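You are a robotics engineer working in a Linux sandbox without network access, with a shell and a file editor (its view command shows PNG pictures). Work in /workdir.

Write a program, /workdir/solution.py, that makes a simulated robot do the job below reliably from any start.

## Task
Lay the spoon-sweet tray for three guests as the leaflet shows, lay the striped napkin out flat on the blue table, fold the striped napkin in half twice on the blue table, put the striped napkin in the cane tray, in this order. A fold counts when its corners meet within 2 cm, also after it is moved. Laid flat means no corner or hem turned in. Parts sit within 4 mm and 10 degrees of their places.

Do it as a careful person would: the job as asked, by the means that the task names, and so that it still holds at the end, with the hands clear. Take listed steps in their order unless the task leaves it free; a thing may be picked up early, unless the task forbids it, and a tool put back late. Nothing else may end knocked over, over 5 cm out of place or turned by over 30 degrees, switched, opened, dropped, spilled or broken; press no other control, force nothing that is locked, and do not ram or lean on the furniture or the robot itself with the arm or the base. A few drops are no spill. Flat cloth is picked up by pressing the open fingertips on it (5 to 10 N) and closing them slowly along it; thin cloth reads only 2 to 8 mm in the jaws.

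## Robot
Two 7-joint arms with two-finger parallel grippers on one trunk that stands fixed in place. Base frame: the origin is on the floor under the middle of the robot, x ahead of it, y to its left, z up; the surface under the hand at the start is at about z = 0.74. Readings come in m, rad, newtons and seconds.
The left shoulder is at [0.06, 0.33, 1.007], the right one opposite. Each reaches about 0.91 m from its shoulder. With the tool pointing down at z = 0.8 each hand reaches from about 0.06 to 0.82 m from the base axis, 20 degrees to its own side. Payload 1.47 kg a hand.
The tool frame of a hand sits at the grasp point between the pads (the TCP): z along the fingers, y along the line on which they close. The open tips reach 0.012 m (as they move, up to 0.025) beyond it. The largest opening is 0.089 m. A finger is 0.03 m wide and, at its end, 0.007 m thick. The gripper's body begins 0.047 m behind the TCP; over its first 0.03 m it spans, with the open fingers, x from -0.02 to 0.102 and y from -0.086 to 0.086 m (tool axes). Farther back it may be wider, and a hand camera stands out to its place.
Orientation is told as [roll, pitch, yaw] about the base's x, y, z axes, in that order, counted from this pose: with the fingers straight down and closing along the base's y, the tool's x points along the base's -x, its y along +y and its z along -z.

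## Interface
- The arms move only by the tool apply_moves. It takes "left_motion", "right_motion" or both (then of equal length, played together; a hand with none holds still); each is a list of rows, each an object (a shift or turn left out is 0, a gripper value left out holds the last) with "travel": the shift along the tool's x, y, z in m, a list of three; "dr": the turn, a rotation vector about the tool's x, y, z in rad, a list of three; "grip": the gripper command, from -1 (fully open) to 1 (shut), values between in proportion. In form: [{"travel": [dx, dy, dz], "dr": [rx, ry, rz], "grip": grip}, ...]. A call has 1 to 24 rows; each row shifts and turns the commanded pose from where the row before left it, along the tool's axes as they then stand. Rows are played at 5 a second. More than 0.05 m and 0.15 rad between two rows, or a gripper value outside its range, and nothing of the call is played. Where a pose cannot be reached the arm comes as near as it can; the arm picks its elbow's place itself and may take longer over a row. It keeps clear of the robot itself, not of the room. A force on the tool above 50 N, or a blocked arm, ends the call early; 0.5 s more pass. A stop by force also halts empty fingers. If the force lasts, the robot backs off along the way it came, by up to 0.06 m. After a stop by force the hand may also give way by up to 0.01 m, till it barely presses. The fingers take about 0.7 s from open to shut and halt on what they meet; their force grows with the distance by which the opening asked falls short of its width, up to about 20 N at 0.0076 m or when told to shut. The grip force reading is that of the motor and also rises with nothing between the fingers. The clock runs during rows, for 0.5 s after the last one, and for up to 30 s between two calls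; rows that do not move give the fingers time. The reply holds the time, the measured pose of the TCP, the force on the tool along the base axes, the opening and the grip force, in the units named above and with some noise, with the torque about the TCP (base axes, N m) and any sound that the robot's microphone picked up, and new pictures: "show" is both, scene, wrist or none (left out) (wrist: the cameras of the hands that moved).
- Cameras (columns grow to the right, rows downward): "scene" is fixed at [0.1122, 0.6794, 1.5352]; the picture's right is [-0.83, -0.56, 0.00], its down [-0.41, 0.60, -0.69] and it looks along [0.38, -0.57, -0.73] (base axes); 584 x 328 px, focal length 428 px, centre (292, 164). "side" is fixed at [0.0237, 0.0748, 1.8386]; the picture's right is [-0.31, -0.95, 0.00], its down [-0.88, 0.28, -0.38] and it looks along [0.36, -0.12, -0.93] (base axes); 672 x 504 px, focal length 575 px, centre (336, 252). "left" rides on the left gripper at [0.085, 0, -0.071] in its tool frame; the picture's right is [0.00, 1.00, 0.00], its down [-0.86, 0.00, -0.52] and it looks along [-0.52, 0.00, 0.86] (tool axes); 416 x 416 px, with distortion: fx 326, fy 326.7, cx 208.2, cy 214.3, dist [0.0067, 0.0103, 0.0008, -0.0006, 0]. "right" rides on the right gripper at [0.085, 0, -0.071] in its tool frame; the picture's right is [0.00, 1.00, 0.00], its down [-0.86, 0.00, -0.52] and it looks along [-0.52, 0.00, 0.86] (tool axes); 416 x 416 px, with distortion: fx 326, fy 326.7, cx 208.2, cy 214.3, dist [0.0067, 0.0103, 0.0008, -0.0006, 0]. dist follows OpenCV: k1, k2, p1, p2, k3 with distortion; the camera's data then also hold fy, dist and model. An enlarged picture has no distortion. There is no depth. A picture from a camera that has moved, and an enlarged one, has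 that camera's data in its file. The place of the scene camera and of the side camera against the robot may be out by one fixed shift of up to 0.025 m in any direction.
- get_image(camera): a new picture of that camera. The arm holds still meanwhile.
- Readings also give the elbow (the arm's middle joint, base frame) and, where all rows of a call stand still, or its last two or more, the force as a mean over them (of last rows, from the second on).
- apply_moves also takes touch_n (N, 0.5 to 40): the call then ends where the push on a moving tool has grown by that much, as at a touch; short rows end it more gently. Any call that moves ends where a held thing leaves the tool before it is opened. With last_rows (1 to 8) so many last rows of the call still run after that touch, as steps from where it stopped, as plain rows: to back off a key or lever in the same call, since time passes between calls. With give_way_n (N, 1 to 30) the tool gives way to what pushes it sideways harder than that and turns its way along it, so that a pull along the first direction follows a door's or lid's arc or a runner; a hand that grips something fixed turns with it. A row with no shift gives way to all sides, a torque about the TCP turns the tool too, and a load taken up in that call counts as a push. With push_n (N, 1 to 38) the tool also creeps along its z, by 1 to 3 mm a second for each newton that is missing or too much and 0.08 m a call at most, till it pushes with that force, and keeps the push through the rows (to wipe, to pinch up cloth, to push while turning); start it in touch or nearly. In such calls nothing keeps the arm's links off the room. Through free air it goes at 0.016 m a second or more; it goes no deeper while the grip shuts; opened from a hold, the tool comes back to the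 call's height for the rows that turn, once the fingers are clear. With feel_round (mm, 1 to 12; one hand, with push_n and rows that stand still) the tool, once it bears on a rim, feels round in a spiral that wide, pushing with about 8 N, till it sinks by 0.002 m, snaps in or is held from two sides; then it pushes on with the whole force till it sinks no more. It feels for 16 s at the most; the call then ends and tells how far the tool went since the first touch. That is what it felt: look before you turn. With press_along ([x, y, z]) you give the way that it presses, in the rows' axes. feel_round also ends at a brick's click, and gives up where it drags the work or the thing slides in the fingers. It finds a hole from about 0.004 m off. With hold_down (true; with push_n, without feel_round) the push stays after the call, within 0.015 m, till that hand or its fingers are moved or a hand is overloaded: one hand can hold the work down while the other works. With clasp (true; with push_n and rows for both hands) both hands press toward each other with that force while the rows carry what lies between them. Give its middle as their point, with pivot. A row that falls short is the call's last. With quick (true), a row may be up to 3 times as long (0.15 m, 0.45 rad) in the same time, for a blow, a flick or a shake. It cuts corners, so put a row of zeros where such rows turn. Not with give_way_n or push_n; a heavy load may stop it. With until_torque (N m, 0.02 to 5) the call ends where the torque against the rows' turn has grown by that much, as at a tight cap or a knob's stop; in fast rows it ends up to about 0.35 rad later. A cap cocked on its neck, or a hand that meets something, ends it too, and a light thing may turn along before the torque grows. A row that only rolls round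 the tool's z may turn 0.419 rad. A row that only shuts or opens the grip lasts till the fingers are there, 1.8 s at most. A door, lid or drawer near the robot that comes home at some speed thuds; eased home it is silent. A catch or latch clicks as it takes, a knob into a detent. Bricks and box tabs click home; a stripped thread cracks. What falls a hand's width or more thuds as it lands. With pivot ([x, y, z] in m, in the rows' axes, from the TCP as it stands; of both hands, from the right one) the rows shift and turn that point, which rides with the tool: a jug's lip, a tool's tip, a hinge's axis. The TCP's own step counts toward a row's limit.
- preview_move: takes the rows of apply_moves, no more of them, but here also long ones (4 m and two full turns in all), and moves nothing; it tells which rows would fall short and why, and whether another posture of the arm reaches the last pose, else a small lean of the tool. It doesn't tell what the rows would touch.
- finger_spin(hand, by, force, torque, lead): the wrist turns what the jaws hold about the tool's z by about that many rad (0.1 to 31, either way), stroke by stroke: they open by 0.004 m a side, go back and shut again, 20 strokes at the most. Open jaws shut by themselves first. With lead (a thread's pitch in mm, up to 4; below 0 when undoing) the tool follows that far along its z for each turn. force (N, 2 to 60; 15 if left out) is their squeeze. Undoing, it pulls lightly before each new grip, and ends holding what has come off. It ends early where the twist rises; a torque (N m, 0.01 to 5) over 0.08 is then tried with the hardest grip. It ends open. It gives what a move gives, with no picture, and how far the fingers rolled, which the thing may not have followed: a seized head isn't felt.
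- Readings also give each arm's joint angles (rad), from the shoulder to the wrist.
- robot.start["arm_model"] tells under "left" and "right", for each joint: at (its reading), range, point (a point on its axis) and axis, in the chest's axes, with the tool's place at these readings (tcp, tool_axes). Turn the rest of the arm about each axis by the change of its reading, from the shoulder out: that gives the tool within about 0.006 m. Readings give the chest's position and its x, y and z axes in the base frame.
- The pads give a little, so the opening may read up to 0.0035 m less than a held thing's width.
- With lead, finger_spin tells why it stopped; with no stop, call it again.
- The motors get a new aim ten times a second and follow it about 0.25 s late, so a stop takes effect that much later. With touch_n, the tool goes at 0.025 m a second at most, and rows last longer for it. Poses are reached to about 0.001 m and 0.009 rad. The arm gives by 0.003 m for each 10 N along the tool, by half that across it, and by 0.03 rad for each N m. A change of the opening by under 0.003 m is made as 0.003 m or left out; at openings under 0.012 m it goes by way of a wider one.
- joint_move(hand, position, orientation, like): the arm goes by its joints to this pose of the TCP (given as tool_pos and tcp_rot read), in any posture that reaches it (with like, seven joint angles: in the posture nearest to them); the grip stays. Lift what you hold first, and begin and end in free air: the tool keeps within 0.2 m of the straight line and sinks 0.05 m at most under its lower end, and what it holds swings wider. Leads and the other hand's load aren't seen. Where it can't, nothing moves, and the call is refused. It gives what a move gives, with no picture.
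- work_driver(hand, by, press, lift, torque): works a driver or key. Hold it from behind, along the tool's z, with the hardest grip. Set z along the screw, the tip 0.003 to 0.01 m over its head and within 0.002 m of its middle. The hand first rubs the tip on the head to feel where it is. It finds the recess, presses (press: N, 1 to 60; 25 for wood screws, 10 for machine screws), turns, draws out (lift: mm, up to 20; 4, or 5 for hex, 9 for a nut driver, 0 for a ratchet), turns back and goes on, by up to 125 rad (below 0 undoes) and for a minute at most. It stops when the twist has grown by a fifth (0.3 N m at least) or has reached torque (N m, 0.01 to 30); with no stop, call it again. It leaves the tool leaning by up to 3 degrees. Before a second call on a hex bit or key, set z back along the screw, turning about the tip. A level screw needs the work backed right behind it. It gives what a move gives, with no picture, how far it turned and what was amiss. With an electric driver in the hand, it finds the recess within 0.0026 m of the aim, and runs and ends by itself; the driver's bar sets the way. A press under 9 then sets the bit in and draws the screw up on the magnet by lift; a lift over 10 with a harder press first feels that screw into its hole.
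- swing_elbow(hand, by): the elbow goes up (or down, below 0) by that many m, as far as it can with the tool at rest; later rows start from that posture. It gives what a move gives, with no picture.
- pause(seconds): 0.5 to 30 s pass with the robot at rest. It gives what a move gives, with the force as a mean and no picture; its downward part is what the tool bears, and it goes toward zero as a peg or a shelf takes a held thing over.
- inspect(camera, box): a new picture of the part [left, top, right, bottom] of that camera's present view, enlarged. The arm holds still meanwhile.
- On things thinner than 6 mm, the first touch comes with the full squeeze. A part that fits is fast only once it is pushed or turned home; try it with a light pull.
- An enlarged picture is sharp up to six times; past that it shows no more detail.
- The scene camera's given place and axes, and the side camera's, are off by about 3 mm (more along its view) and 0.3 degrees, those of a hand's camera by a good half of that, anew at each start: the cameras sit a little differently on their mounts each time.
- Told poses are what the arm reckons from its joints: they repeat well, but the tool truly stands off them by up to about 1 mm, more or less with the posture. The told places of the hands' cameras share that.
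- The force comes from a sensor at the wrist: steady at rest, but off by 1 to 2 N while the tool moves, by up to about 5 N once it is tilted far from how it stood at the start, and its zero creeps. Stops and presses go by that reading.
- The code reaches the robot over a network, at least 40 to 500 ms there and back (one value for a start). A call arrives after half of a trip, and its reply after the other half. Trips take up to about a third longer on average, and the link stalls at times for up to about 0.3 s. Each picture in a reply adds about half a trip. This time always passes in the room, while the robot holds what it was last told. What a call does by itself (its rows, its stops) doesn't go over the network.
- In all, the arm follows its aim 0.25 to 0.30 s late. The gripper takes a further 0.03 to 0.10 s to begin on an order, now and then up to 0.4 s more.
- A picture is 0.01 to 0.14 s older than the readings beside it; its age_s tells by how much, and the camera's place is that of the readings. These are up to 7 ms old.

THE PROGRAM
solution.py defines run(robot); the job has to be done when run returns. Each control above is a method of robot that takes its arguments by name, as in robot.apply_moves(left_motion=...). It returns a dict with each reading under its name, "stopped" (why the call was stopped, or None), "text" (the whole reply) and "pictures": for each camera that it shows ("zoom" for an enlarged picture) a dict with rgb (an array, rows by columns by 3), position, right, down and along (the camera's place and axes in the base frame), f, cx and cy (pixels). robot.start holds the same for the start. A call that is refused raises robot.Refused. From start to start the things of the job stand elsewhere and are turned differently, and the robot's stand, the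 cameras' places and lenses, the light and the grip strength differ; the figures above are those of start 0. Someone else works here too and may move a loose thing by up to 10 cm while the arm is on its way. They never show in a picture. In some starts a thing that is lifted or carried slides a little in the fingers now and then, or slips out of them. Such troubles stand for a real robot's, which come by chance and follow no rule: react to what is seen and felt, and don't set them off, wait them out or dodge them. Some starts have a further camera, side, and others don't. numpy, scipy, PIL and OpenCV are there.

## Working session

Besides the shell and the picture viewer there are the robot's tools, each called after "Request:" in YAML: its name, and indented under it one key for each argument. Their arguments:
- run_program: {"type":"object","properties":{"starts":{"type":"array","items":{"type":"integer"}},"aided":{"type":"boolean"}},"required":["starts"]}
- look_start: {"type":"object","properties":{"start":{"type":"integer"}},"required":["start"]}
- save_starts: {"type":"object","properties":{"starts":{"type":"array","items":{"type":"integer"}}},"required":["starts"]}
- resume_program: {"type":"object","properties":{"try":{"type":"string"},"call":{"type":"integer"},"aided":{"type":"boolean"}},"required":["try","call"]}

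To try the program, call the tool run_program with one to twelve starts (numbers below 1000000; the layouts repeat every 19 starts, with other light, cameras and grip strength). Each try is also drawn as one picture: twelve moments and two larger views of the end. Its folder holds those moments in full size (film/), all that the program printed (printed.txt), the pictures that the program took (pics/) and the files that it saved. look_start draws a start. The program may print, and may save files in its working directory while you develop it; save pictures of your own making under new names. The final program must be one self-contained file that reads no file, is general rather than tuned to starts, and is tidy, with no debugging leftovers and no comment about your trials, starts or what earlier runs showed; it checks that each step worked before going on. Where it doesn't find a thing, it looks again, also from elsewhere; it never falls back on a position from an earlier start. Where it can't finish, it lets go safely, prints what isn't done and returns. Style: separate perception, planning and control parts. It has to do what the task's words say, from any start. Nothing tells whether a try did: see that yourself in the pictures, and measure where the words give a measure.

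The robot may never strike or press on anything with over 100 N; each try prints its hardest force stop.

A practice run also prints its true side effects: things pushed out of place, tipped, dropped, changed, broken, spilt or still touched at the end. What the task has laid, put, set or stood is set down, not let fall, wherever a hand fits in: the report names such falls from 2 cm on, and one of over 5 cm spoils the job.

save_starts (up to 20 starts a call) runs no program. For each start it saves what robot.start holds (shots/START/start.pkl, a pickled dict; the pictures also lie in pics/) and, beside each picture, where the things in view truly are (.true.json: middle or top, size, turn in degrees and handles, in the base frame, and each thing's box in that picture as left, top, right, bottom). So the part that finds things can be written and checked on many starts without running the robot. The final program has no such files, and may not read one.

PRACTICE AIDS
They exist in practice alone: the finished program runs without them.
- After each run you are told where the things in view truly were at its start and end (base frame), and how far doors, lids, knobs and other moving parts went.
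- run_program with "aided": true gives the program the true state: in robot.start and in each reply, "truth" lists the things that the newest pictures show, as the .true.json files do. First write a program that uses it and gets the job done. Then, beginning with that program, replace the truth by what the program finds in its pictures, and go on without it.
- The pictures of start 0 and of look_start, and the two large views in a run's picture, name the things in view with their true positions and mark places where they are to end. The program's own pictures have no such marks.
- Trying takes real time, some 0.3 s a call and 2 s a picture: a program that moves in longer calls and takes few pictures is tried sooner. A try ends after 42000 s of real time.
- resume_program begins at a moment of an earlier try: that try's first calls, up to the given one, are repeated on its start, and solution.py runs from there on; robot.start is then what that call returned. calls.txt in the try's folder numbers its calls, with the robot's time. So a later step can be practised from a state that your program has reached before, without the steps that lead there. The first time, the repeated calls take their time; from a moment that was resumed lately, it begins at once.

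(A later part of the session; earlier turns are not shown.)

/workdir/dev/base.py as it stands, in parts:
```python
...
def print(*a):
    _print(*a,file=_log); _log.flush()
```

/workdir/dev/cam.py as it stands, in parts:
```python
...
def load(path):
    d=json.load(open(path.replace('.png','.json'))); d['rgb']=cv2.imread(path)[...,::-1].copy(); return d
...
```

```bash
cd /workdir/dev; grep -n "^FOLD" ../runs/066_start301/log.txt | cut -c1-150; awk '/^FOLD/{c++} c==2' ../runs/066_start301/log.txt | head -30 | cut -c1-175;  awk '/^FOLD/{c++} c==2' ../runs/066_start296/log.txt | head -14 | cut -c1-175
```

```text
609:FOLD Line(0.477 -0.174 y0.27 s0.254 h0.173) Line(0.510 -0.170 y0.00 s0.251 h0.008) 0.0157
646:FOLD Line(0.463 -0.168 y-0.02 s0.122 h0.172) Line(0.477 -0.170 y0.00 s0.119 h0.008) 0.015
FOLD Line(0.463 -0.168 y-0.02 s0.122 h0.172) Line(0.477 -0.170 y0.00 s0.119 h0.008) 0.015
  #502 t931/1358 travel<park<take_turn R P(0.2504 -0.6198 h0.3599 y2.20 l-0.00,-0.00) F[-0.4,-0.1,-0.8] w0.0888 g0
  #503 t937/1361 travel<come_over<pinch_up L P(0.4670 -0.1053 h0.1317 y4.70 l-0.00,-0.06) F[-0.3,0.0,-0.1] w0.0444 g0
  #504 pic left look<come_over<pinch_up [[0.6,-0.236,0.741],[0.33,-0.233,0.741],[0.323,-0.233,0.742],[0.597,-0.238,0.748]] 0.5
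  #505 t939/1363 come_over<pinch_up<crease L P(0.4641 -0.1061 h0.0417 y4.69 l0.00,-0.06) F[0.0,-0.2,0.0] w0.0444 g0
  #506 t941/1368 touch_down<work_jaws<pinch_up L P(0.4649 -0.1066 h0.0253 y4.70 l0.00,-0.06) F[0.0,-0.3,0.6] w0.0444 g0 touch
  #507 t945/1390 work_jaws<pinch_up<crease L P(0.4662 -0.1074 h0.0262 y4.69 l0.01,-0.07) F[1.4,-1.0,6.8] w0.0024 g25
PINCH l2.4 0.015 Style(opening=0.044, push=8, cover=1.0, inset=0.008, turn=0.0)
  #508 t948/1407 crease<fold<_fold L P(0.4629 -0.0975 h0.0607 y4.70 l-0.01,-0.40) F[0.1,-0.3,0.0] w0.0024 g24
  #509 t952/1436 travel<crease<fold R P(0.4622 -0.2206 h0.1244 y1.55 l0.00,0.12) F[-0.4,-0.4,-0.1] w0.0640 g0
  #510 t954/1447 crease<fold<_fold R P(0.4614 -0.2200 h0.0507 y1.56 l0.00,0.12) F[-0.5,-0.5,-0.4] w0.0640 g0
  #511 t958/1472 set_opening<crease<fold R P(0.4613 -0.2202 h0.0509 y1.56 l0.00,0.12) F[-0.6,-0.5,-0.7] w0.0000 g20
PINCH l2.4 r0.0 0.015 Style(opening=0.044, push=8, cover=1.0, inset=0.008, turn=0.0) CLAMP right
  #512 t960/1487 set_opening<crease<fold R P(0.4613 -0.2202 h0.0509 y1.56 l0.00,0.12) F[-0.5,-0.6,-0.6] w0.0640 g0
  #513 t962/1496 crease<fold<_fold L P(0.4649 -0.0969 h0.0804 y4.70 l-0.01,-0.40) F[0.1,0.0,-0.1] w0.0024 g25
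  #514 t963/1502 crease<fold<_fold R P(0.4631 -0.2203 h0.0435 y1.55 l0.00,0.12) F[0.0,-0.3,-0.3] w0.0640 g0
  #515 t967/1528 set_opening<crease<fold R P(0.4627 -0.2206 h0.0431 y1.55 l0.00,0.12) F[0.1,-0.3,-0.4] w0.0000 g21
PINCH l2.4 r0.0 0.015 Style(opening=0.044, push=8, cover=1.0, inset=0.008, turn=0.0) CLAMP right
  #516 t969/1542 set_opening<crease<fold R P(0.4627 -0.2206 h0.0431 y1.55 l0.00,0.12) F[-0.1,-0.1,-0.5] w0.0640 g0
  #517 t970/1549 crease<fold<_fold L P(0.4641 -0.0975 h0.0743 y4.69 l-0.01,-0.40) F[-0.1,-0.1,0.3] w0.0024 g25
  #518 t971/1557 crease<fold<_fold R P(0.4623 -0.2208 h0.0464 y1.55 l0.00,0.13) F[-0.4,-0.2,-0.4] w0.0640 g0
  #519 t975/1584 set_opening<crease<fold R P(0.4625 -0.2209 h0.0465 y1.55 l0.00,0.13) F[-0.3,-0.5,-0.5] w0.0000 g20
PINCH l2.4 r0.0 0.015 Style(opening=0.044, push=8, cover=1.0, inset=0.008, turn=0.0) CLAMP right
  #520 t977/1597 set_opening<crease<fold R P(0.4625 -0.2209 h0.0465 y1.55 l0.00,0.13) F[-0.2,-0.5,-0.4] w0.0640 g0
  #521 t979/1605 rise<crease<fold R P(0.4618 -0.2201 h0.1172 y1.55 l0.00,0.13) F[-0.4,-0.4,-0.4] w0.0640 g0
  #522 t981/1623 crease<fold<_fold L P(0.4643 -0.1057 h0.0306 y4.69 l0.00,-0.07) F[0.1,-0.3,0.2] w0.0024 g25
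  #523 t983/1631 touch_down<work_jaws<undo_pinches L P(0.4643 -0.1051 h0.0273 y4.69 l0.00,-0.07) F[-0.1,-0.1,1.6] w0.0024 g25 touch
  #524 t986/1654 work_jaws<undo_pinches<crease L P(0.4648 -0.1050 h0.0252 y4.69 l0.00,-0.06) F[-0.1,-0.3,2.5] w0.0444 g0
  #525 t988/1659 rise<undo_pinches<crease L P(0.4641 -0.1054 h0.0943 y4.69 l0.00,-0.06) F[-0.1,-0.1,-0.2] w0.0444 g0
SETBACK the jaws missed it
FOLD Line(0.395 -0.240 y-0.02 s0.124 h0.172) Line(0.414 -0.240 y0.00 s0.121 h0.008) 0.0176
  #553 t1007/1630 travel<park<take_turn R P(0.2481 -0.6196 h0.3606 y2.20 l0.00,0.00) F[-0.1,0.0,0.5] w0.0889 g0
  #554 t1012/1634 travel<come_over<pinch_up L P(0.3953 -0.1770 h0.1303 y4.70 l-0.00,-0.06) F[0.2,0.4,0.2] w0.0439 g0
  #555 pic left look<come_over<pinch_up [[0.257,-0.304,0.741],[0.259,-0.306,0.75],[0.53,-0.309,0.743],[0.527,-0.309,0.741]] 0.5
  #556 t1014/1636 come_over<pinch_up<crease L P(0.3967 -0.1762 h0.0418 y4.70 l-0.00,-0.06) F[0.1,0.3,-0.2] w0.0439 g0
  #557 t1016/1643 touch_down<work_jaws<pinch_up L P(0.3971 -0.1771 h0.0250 y4.70 l-0.00,-0.06) F[0.3,0.0,0.9] w0.0439 g0 touch
  #558 t1025/1698 work_jaws<pinch_up<crease L P(0.3972 -0.1790 h0.0259 y4.69 l-0.00,-0.06) F[-1.8,0.3,9.2] w0.0050 g6
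PINCH l5.0 0.0176 Style(opening=0.044, push=8, cover=1.0, inset=0.008, turn=0.0)
  #559 t1027/1713 crease<fold<_fold L P(0.3950 -0.1675 h0.0625 y4.70 l-0.00,-0.40) F[0.3,0.0,-0.3] w0.0047 g6
  #560 t1031/1741 travel<crease<fold R P(0.3946 -0.2925 h0.1245 y1.56 l-0.00,0.12) F[-0.5,-0.5,0.3] w0.0641 g0
  #561 t1032/1753 crease<fold<_fold R P(0.3943 -0.2937 h0.0506 y1.55 l0.00,0.11) F[-0.1,0.0,0.2] w0.0641 g0
  #562 t1041/1820 set_opening<crease<fold R P(0.3942 -0.2936 h0.0511 y1.55 l0.00,0.11) F[-0.4,-0.1,0.2] w0.0036 g28
PINCH l4.7 r3.6 0.0176 Style(opening=0.044, push=8, cover=1.0, inset=0.008, turn=0.0) CLAMP right
LANDING slot
```

```bash
cd /workdir/dev; grep -h -B1 "CLAMP" ../runs/06[3-6]*/log.txt | grep -v "^--" | paste - - | awk '{print $2,$(NF-12),$(NF-11),$(NF-9),$(NF-8)}' | tr '\n' '|'; echo; grep -h "napkin" ../runs/066_start301/printed.txt | head -3;  python3 - <<'E'
import pickle
p=pickle.load(open('/workdir/runs/066_start301/c504.pkl','rb'))
print([t for t in p['truth'] if 'napkin' in t['name']])
E
ls ../runs | grep "^05[2-9]\|^064" | tr '\n' ' '; cat xr2.py xn.py
```

```text
t485/985 w0.0092 g28 l2.4 r9.2|t908/1756 w0.0024 g26 l4.1 r2.4|t350/756 w0.0028 g28 l4.0 r2.8|t872/2029 w0.0025 g28 l3.7 r2.5|t445/1008 w0.0033 g24 l3.6 r3.3|t788/1722 w0.0027 g24 l2.4 r2.7|t1179/2530 w0.0024 g16 l3.3 r2.4|t470/1032 w0.0032 g24 l2.4 r3.2|t353/775 w0.0019 g14 l2.3 r1.9|t574/1178 w0.0008 g25 l4.9 r0.8|t624/1289 w0.0004 g25 l2.3 r0.4|t1066/2214 w0.0023 g18 l2.7 r2.3|t771/1607 w0.0104 g26 l2.4 r10.4|t404/830 w0.0028 g21 l2.4 r2.8|t905/1782 w0.0032 g28 l2.4 r3.2|t985/1855 w0.0020 g12 l2.4 r2.0|t522/1021 w0.0026 g22 l4.3 r2.6|t1005/1665 w0.0029 g28 l2.3 r2.9|t342/727 w0.0029 g28 l3.5 r2.9|t881/1937 w0.0019 g17 l3.2 r1.9|t1252/2615 w0.0083 g27 l1.6 r8.3|t607/1220 w0.0030 g28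 l5.7 r3.0|t464/642 w0.0032 g19 l2.4 r3.2|t773/1498 w0.0093 g28 l3.5 r9.3|t794/1664 w0.0035 g8 l3.5 r3.5|t1333/3170 w0.0020 g28 l4.3 r2.0|t1359/3306 w0.0020 g24 l4.3 r2.0|t1367/3345 w0.0020 g28 l4.3 r2.0|t1524/3085 w0.0021 g16 l2.3 r2.1|t1565/3259 w0.0021 g26 l2.3 r2.1|t1574/3296 w0.0017 g28 l2.3 r1.7|t1348/2385 w0.0029 g28 l3.5 r2.9|t1041/1820 w0.0036 g28 l4.7 r3.6|t1061/1646 w0.0028 g28 l4.0 r2.8|t1753/3433 w0.0043 g3 l3.1 r4.3|t796/1496 w0.0031 g21 l2.8 r3.1|t893/1613 w0.0029 g20 l4.4 r2.9|t1481/3167 w0.0029 g20 l3.6 r2.9|t958/1472 w0.0000 g20 l2.4 r0.0|t967/1528 w0.0000 g21 l2.4 r0.0|t975/1584 w0.0000 g20 l2.4 r0.0|t1162/1886 w0.0032 g22 l3.2 r3.2|t1715/3456 w0.0027 g28 l3.2 r2.7|t1062/1923 w0.0088 g22 l2.9 r8.8|t1075/1994 w0.0088 g18 l2.9 r8.8|t1082/2035 w0.0088 g22 l2.9 r8.8|t1500/3210 w0.0007 g22 l2.3 r0.7|t1522/3315 w0.0023 g17 l2.3 r2.3|t1529/3347 w0.0000 g18 l2.3 r0.0|
[{'name': 'striped napkin', 'centre': [0.464, -0.172, 0.742], 'corners': [[0.327, -0.098, 0.741], [0.323, -0.233, 0.742], [0.6, -0.236, 0.741], [0.602, -0.102, 0.742]], 'top_z': 0.749, 'own_corners': [[0.6, -0.236, 0.741], [0.33, -0.233, 0.741], [0.323, -0.233, 0.742], [0.597, -0.238, 0.748]], 'lies_open': 0.5}]
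052_start221 053_start221 054_start251 054_start252 054_start253 054_start254 054_start255 054_start256 054_start257 054_start258 054_start259 054_start260 054_start261 054_start262 055_start221 056_start221 057_start221 058_start221 059_start221 064_start271 def run(robot):
    robot.tag = 'cloth'
    B = restore(robot, NAME); F = NapkinFolder(B); S = B.scene; A = B.arms
    others = [s for s in S.solids() if s is not S.basket]
    F.site = plan_site(S.table, others); F.pivot = plan_pivot(F.site, others); note('TRAY DONE')
    cloth = F.view(); F.spines = [bearing(cloth.centre - corners(robot)[:, :2].mean(0))]
    F.fold(cloth, 1); F.view()
NAME='271'
```

```bash
cd /workdir/dev; cat > t81.py <<'E'
# corner heights by truth index through the cycle; for twice folded: recess along the diagonal
import sys,re,glob,ast,numpy as np
for d in sorted(glob.glob('/workdir/runs/'+sys.argv[1])):
    out=[]; C=None; on=0
    for l in open(d+'/log.txt'):
        m=re.match(r'  #(\d+) pic right (look<view|show<_lay2|show<_w).*?(\[\[.*\]\]) (\S+)',l)
        if m:
            C=np.array(ast.literal_eval(m[3]))*1000; z=(C[:,2]-740).round().astype(int); D=sorted(np.linalg.norm(p-q) for i,p in enumerate(C) for q in C[:i])
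            s=','.join(map(str,z))
            if on and 'view' in m[2]: out.append('#%s z%s'%(m[1],s)+(' E%.0f'%D[-1] if D[-1]<80 else ''))
            elif on and 'lay' in m[2]: out.append('laid E%.0f'%D[-1])
        if l.startswith('FOLD'):
            if not on: out.append('flat z'+s)
            on=1; out.append('F')
        if l.startswith('LANDING'): out[-1]+=l.split()[1][0]
        if on and l.startswith(('EDGE','TUG','ALL','WIPE')): print(d[-3:],*out); out=[]; on=0
    if on: print(d[-3:],*out)
E
python3 t81.py '06[36]*'
```

```text
264 flat z1,16,6,1 Ft #141 z1,0,1,6 #154 z1,0,1,6 Ft #174 z1,9,1,2 E65
264 flat z2,8,1,11 Ft #287 z1,11,11,1 #297 z1,11,10,1 Ft #317 z2,15,8,6 E26 #326 z-8,8,-3,-1 E27 laid E22
266 flat z1,4,1,1 Fe #115 z1,1,1,3 #126 z1,1,1,3 Fe #145 z1,3,4,6 E13 #154 z-17,-16,-17,-6 E15 #163 z-11,-9,-10,-2 E14 laid E12
266 flat z10,1,1,4 Fe #312 z1,1,2,12 #323 z1,1,2,11 Fe #342 z1,1,1,10 E16 #351 z-16,-18,-14,-1 E18 laid E14
267 flat z1,18,1,1 Fe #164 z6,1,2,7 #174 z6,1,3,7 Fe #194 z11,6,1,12 E11 #204 z-2,-5,-14,1 E16 laid E9
267 flat z1,1,1,7 Fe #305 z4,1,1,7 #316 z3,1,1,8 Fe #336 z1,1,2,9 E9 #346 z-12,-13,-10,-1 E12 laid E8 #374 z4,3,1,2 #376 z4,3,1,2
267 flat z1,2,1,1 Fe #461 z5,7,3,1 #471 z5,7,3,1 Fe
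268 flat z1,4,1,1 Fe #158 z3,1,1,3 #168 z3,1,1,3 Fe #188 z5,5,6,8 E7 #197 z-14,-11,-11,-3 E13 laid E7 #225 z1,1,1,2 E73 #277 z1,1,1,2 E73
268 flat z4,3,1,6 Fe
269 flat z1,1,1,1 Fe #126 z3,4,7,4 #137 z3,4,7,4 Fe #157 z1,8,1,3
269 flat z2,1,1,1 Fe #210 z2,5,8,3 #220 z2,4,7,3 F #239 z2,5,7,3 F #258 z2,4,6,3
269 flat z1,1,1,1 Fe #407 z1,6,10,3 #416 z1,5,7,2 Fe #436 z1,7,1,1 E74
270 flat z5,11,8,2 Fe #255 z7,16,1,1 #264 z7,17,1,1 Fe #284 z6,1,6,7 E78
271 flat z1,2,4,1 Ft #153 z1,1,1,3 #162 z1,1,1,3 Ft #181 z1,1,1,3 E42 #191 z0,-17,-19,-8 E40 #200 z1,-16,-18,-7 E41 laid E34 #228 z3,1,6,20 #230 z3,1,6,20
271 flat z1,2,12,1 Ft #352 z1,1,1,9 #362 z2,1,1,10 Ft #382 z1,3,1,8 E29 #392 z-4,-7,-10,2 E29 #401 z0,-2,-4,6 E28 laid E23 #429 z7,1,1,7 E40 #457 z7,1,1,7 E40
272 flat z1,6,1,7 Fe #334 z5,1,1,11 #344 z5,1,1,11 Fe #364 z1,1,1,1 E72
275 flat z2,4,1,1 Ft #198 z2,8,1,1 #208 z1,7,1,1 Ft #230 z4,1,1,1 E27 #241 z-7,-11,-23,-17 E28 laid E24
276 flat z3,9,3,1 Ft #346 z1,13,8,2 #356 z1,13,9,2 Ft #376 z3,14,1,4 E33 #386 z-21,8,-11,-18 E31 #395 z-12,9,-4,-11 E31 laid E27
278 flat z2,1,1,1 Fe #114 z2,1,1,2 #125 z2,1,1,2 Fe #144 z1,1,2,4 E9 #154 z-14,-12,-13,-6 E12 laid E7
278 flat z8,1,1,4 Fe #332 z8,1,2,5 #341 z7,1,2,5 Fe #362 z4,1,1,1
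278 flat z4,3,1,1 Fe #470 z6,7,8,7 #480 z5,6,7,7 Fe
279 flat z7,6,1,1 Ft #126 z5,1,1,2
279 flat z3,11,1,1 Ft #232 z3,1,1,1 #242 z3,1,1,1 Ft #261 z4,7,7,8 E24
292 flat z7,4,1,1 Fe #414 z10,1,1,2 #424 z10,1,1,2 Fe #449 z5,8,7,9 E27 #459 z4,2,2,6 E27 laid E24
292 flat z6,8,1,6 Fe #642 z1,14,2,1 #652 z1,15,2,1 Fe #681 z1,13,1,1
293 flat z1,13,20,6 Fe #663 z4,1,1,10 #672 z4,1,0,10 Fe #701 z3,8,1,10
294 flat z2,10,8,9 Fs #698 z3,13,7,0 #708 z4,12,7,0 Fs #733 z9,1,1,1 E19 #744 z-15,-21,-23,-20 E22 #753 z-5,-13,-14,-12 E21 laid E15
296 flat z4,6,1,10 Fs #541 z1,10,3,1 #552 z1,10,3,1 Fs #572 z2,12,1,3 E12 #581 z-10,5,-13,-9 E20 #590 z-3,9,-7,-1 E17 laid E14
297 flat z2,11,10,1 Fe #615 z3,1,1,8 #625 z2,1,1,8 Fe #644 z1,1,1,8 E11 #654 z-14,-11,-12,-4 E13 laid E9
297 flat z8,5,1,10 Fe #892 z1,2,2,15 #901 z1,1,2,15 Fe
298 flat z9,4,1,1 Fs #400 z12,1,1,1 #409 z12,1,1,2 Fs #430 z1,4,4,6 E18 #439 z-10,-4,-5,-1 E18 laid E17
300 flat z3,7,1,1 Fe #451 z3,8,1,1 #461 z3,8,1,1 Fe #481 z6,1,1,2 E12 #490 z-8,-19,-16,-14 E15 laid E11
300 flat z1,1,1,5 Fe #681 z4,3,1,9 #690 z4,3,1,9 Fe #709 z6,11,5,1 E18 #718 z-6,-2,-13,-17 E24 laid E22
301 flat z10,11,1,3 Fe #492 z1,1,2,8 #501 z1,1,2,8 F #528 z1,1,2,5
302 flat z3,5,1,1 Fs #611 z1,1,2,2 #624 z1,1,2,3 Fs #646 z1,6,8,6 E10 #656 z-9,-1,0,1 E13 laid E11
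302 flat z1,6,1,8 Fs #839 z1,8,4,1 #849 z1,8,5,1 Fs
309 flat z5,1,1,1 Fs #525 z5,1,1,3 #534 z6,1,1,2 Fs #564 z2,1,1,4 #574 z1,1,-19,1 #576 z1,1,-19,1 #586 z1,3,1,1
309 flat z1,1,2,1 Fs #687 z2,3,3,2 #696 z2,3,3,2 F #723 z3,2,2,3
```

```bash
cd /workdir/dev; for r in 052 055 056 057 058 059; do echo == $r; grep -v "^  #" ../runs/${r}_start221/log.txt | grep -i "PINCH\|NIP\|SNAP view" | cut -c1-110; done; grep -n "def crease" -A32 ../runs/057_start221/solution.py | head -60; grep -h "NIP" ../runs/054*/log.txt | cut -c1-60 | head -40; sed -n '/^def hand_points/,/^def clearance/p' p3_planning.py; grep -n "def arms_apart" -A14 p*.py | cut -d- -f3-
```

```text
== 052
SNAP view 3 share 0.52 box [141 278] d 5 T 0.51 [270, 2, 270, 7, 271, 269] z [4 4 2 1]
PINCH l r 0.0157 Style(opening=0.044, push=8, cover=1.0, inset=0.008, turn=0.0)
SNAP view 39 share 0.27 box [142 143] d 4 T 0.26 [12, 10, 3, 7, 7, 13] z [5 1 1 1]
== 055
SNAP view 3 share 0.53 box [141 278] d 5 T 0.51 [270, 2, 270, 7, 271, 269] z [4 4 2 1]
PINCH l0.0 r2.9 0.0157 Style(opening=0.044, push=8, cover=1.0, inset=0.008, turn=0.0) NIPS right True [2.6 3.5
    (self.crease if folds else self.pinch_up)(cloth, carry)
== 056
SNAP view 3 share 0.52 box [141 278] d 5 T 0.51 [270, 2, 270, 7, 271, 269] z [4 4 2 1]
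NIPPLAN [0.008, 0.008, 0.008]
PINCH l2.6 0.0157 Style(opening=0.044, push=8, cover=1.0, inset=0.008, turn=0.0)
PINCH l2.6 r3.5 0.0157 Style(opening=0.044, push=8, cover=1.0, inset=0.008, turn=0.0) NIPS right [3.2 3.5 3.5]
SNAP view 34 share 0.27 box [142 144] d 4 T 0.26 [19, 16, 6, 9, 8, 22] z [5 1 1 1]
SNAP view 42 share 0.27 box [142 144] d 4 T 0.26 [19, 16, 7, 9, 9, 23] z [5 1 1 1]
== 057
SNAP view 3 share 0.52 box [141 278] d 5 T 0.51 [270, 2, 270, 7, 271, 269] z [4 4 2 1]
PINCH l r 0.0156 Style(opening=0.044, push=8, cover=1.0, inset=0.008, turn=0.0)
== 058
SNAP view 3 share 0.52 box [141 278] d 5 T 0.51 [270, 2, 270, 7, 271, 269] z [4 4 2 1]
PINCH l2.6 0.0157 Style(opening=0.044, push=8, cover=1.0, inset=0.008, turn=0.0)
PINCH l2.6 r2.9 0.0157 Style(opening=0.044, push=8, cover=1.0, inset=0.008, turn=0.0) CLAMP right
SNAP view 27 share 0.27 box [143 145] d 8 T 0.26 [14, 18, 2, 11, 12, 19] z [4 1 1 1]
SNAP view 35 share 0.27 box [143 144] d 8 T 0.27 [16, 19, 4, 12, 13, 21] z [4 1 1 1]
== 059
SNAP view 3 share 0.52 box [141 278] d 5 T 0.51 [270, 2, 270, 7, 271, 269] z [4 4 2 1]
PINCH l2.6 0.0157 Style(opening=0.044, push=8, cover=1.0, inset=0.008, turn=0.0)
PINCH l1.9 r2.9 0.0157 Style(opening=0.044, push=8, cover=1.0, inset=0.008, turn=0.0) CLAMP right
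SNAP view 26 share 0.27 box [142 145] d 7 T 0.26 [10, 14, 4, 13, 9, 17] z [4 1 1 1]
PINCH r8.3 0.02 Style(opening=0.06, push=8, cover=1.0, inset=0.0, turn=0.0)
2049:    def crease(self, cloth, carry):
2050-        """A pinch on the table is sure of both layers only at the first fold's spine. So one hand lifts a ridge
2051-        there, and the other one nips it along to the open side."""
2052-        arms, style = self.arms, FOLD_STYLES[1]
2053-        loose, bound = sorted(HANDS, key=lambda hand: carry.pinches[hand].xy @ heading(self.spines[0]))
2054-        prop, nips = plan_nips(carry, bound, loose, self.scene.solids())
2055-        self.bench.take_turn(bound)
2056-        self.pinch_up(cloth, replace(carry, pinches={bound: carry.pinches[bound]}), 0.0012)
2057-        arms.go(bound, prop, speed=0.05)
2058-        self.bench.travel(loose, nips[-1].at_height(0.09), NIP_OPENING)
2059-        arms.go(loose, nips[-1].at_height(0.055))
2060-        held = []
2061-        for nip in nips:
2062-            arms.set_opening([loose], NIP_OPENING)
2063-            arms.go(loose, nip.at_height(arms.pose(loose).height), nip, speed=0.08)
2064-            arms.set_opening([loose], 0.0, rows=4)
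2065-            held.append(arms.opening(loose))
2066-        note('PINCH', *['%s%.1f' % (h[0], 1000 * arms.opening(h)) for h in HANDS], carry.margin, style, 'NIPS', loose, np.array(held) * 1000)
2067-        if min(map(arms.opening, HANDS)) < 0.0012:
2068-            arms.go(bound, carry.start_pose(bound).moved(up=0.006), speed=0.05)
2069-            self.undo_pinches(carry)
2070-            raise Setback("the jaws missed it")
2071-
2072-    def release(self, carry):
2073-        """Draws the leaning fingers off the spine of a fold."""
2074-        arms = self.arms
2075-        arms.set_opening(HANDS, 0.012 + max(map(arms.opening, HANDS)), rows=3)
2076-        arms.follow({hand: [pose.at(pose.p - 0.035 * pose.R[:, 2]), pose.at(pose.p - 0.05 * pose.R[:, 2] + 0.06 * UP)]
2077-                     for hand, pose in zip(HANDS, map(arms.pose, HANDS))}, speed=0.1)
2078-        arms.set_opening(HANDS, 0.04)
2079-        self.spines = [spine + carry.down[-1].yaw - carry.up[0].yaw for spine in self.spines]
2080-        self.spines.append(bearing(carry.down[-1].middle - carry.down[0].middle))
2081-        self.scene.napkin = carry.down[-1].middle - 0.05 * heading(self.spines[-1])
PINCH l2.3 r0.0 0.0152 Style(opening=0.044, push=8, cover=1.
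PINCH l2.7 r0.0 0.0153 Style(opening=0.044, push=8, cover=1.
PINCH l0.0 r2.7 0.0141 Style(opening=0.044, push=8, cover=1.
PINCH l0.0 r2.3 0.016 Style(opening=0.044, push=8, cover=1.0
PINCH l2.6 r2.9 0.0116 Style(opening=0.044, push=8, cover=1.
PINCH l2.6 r0.0 0.0152 Style(opening=0.044, push=8, cover=1.
PINCH l2.6 r0.0 0.0141 Style(opening=0.044, push=8, cover=1.
PINCH l2.7 r0.0 0.0162 Style(opening=0.044, push=8, cover=1.
PINCH l2.7 r0.0 0.0151 Style(opening=0.044, push=8, cover=1.
PINCH l3.1 r0.0 0.012 Style(opening=0.044, push=8, cover=1.0
PINCH l2.3 r0.0 0.0101 Style(opening=0.044, push=8, cover=1.
PINCH l0.0 r2.3 0.0121 Style(opening=0.044, push=8, cover=1.
PINCH l2.9 r0.0 0.0183 Style(opening=0.044, push=8, cover=1.
PINCH l4.9 r0.0 0.0166 Style(opening=0.044, push=8, cover=1.
PINCH l2.7 r0.0 0.0085 Style(opening=0.044, push=8, cover=1.
PINCH l2.7 r0.0 0.0083 Style(opening=0.044, push=8, cover=1.
PINCH l0.0 r2.7 0.0116 Style(opening=0.044, push=8, cover=1.
PINCH l2.7 r0.0 0.0089 Style(opening=0.044, push=8, cover=1.
PINCH l2.5 r0.0 0.0073 Style(opening=0.044, push=8, cover=1.
PINCH l4.7 r0.0 0.0119 Style(opening=0.044, push=8, cover=1.
PINCH l0.0 r2.4 0.01 Style(opening=0.044, push=8, cover=1.0,
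PINCH l2.4 r2.9 0.0137 Style(opening=0.044, push=8, cover=1.
PINCH l2.4 r3.1 0.0091 Style(opening=0.044, push=8, cover=1.
PINCH l2.9 r0.0 0.0116 Style(opening=0.044, push=8, cover=1.
PINCH l6.7 r0.0 0.0019 Style(opening=0.044, push=8, cover=1.
PINCH l0.0 r0.0 0.015 Style(opening=0.044, push=8, cover=1.0
PINCH l0.0 r2.4 0.0085 Style(opening=0.044, push=8, cover=1.
PINCH l0.0 r2.9 0.0185 Style(opening=0.044, push=8, cover=1.
PINCH l3.1 r0.0 0.0118 Style(opening=0.044, push=8, cover=1.
PINCH l3.7 r0.0 0.0131 Style(opening=0.044, push=8, cover=1.
PINCH l2.8 r0.0 0.0108 Style(opening=0.044, push=8, cover=1.
PINCH l2.8 r0.0 0.0131 Style(opening=0.044, push=8, cover=1.
PINCH l2.8 r0.0 0.0133 Style(opening=0.044, push=8, cover=1.
PINCH l0.0 r2.7 0.0096 Style(opening=0.044, push=8, cover=1.
PINCH l0.0 r2.7 0.011 Style(opening=0.044, push=8, cover=1.0
PINCH l2.7 r0.0 0.0093 Style(opening=0.044, push=8, cover=1.
def hand_points(opening):
    """Points on the outside of fingers, gripper, camera and wrist, in the tool's frame."""
    tip = tip_length(opening)
    points = [(x, side * min(opening / 2 + out, 0.086), tip - back) for side in (-1, 1) for x in (-0.015, 0, 0.015)
              for out, back in ((0, 0), (0.007, 0), (0.013, 0.01), (0.013, 0.025), (0.014, 0.04),
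                                (0.022, 0.052), (0.034, 0.064), (0.048, 0.078))]
    points += [(x, y, -0.047) for x in (-0.022, 0, 0.022) for y in np.linspace(-0.05, 0.05, 5)]
    points += [(x, y, z) for x, z in ((-0.046, -0.07), (0.068, -0.06), (0.09, -0.052), (0.103, -0.075))
               for y in (-0.018, 0, 0.018)]
    points += [(*(0.055 * heading(angle)), z) for angle in np.arange(8) * np.pi / 4 for z in (-0.11, -0.17, -0.24)]
    return np.array(points)


def clearance(poses, body, solids):
p1_geometry.py:133:def arms_apart(poses):
    """The room between the two arms, from the shoulders to the hands' cameras."""
    points, radii = [], np.array([0.115, 0.1, 0.09] + [0.055] * 7 + [0.05, 0.045, 0.025])
    for hand in HANDS:
        pose, (wrist, forearm, _) = poses[hand], arm_links(hand, poses[hand])
        points.append(np.vstack([SHOULDER[hand] + np.outer((0.0, 0.33, 0.66), wrist - 0.28 * forearm),
                                 SHOULDER[hand] + wrist - np.outer((0.28, 0.21, 0.14, 0.07, 0.0), forearm),
                                 pose.p - np.outer((0.247, 0.18, 0.12, 0.07), pose.R[:, 2]), pose.p + pose.R @ CAMERA_AT]))
    return (np.linalg.norm(points[0][:, None] - points[1], axis=-1) - radii[:, None] - radii).min()


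def reach_margin(hand, pose):
    """Positive where the arm takes the pose with room to spare; roughly in metres."""
    span, bend, turn = arm_posture(hand, pose)
    return min(0.638 - span, span - 0.165, 0.1 * (bend - 0.2), 0.1 * (np.pi - 0.2 - abs(turn - np.pi)))
```

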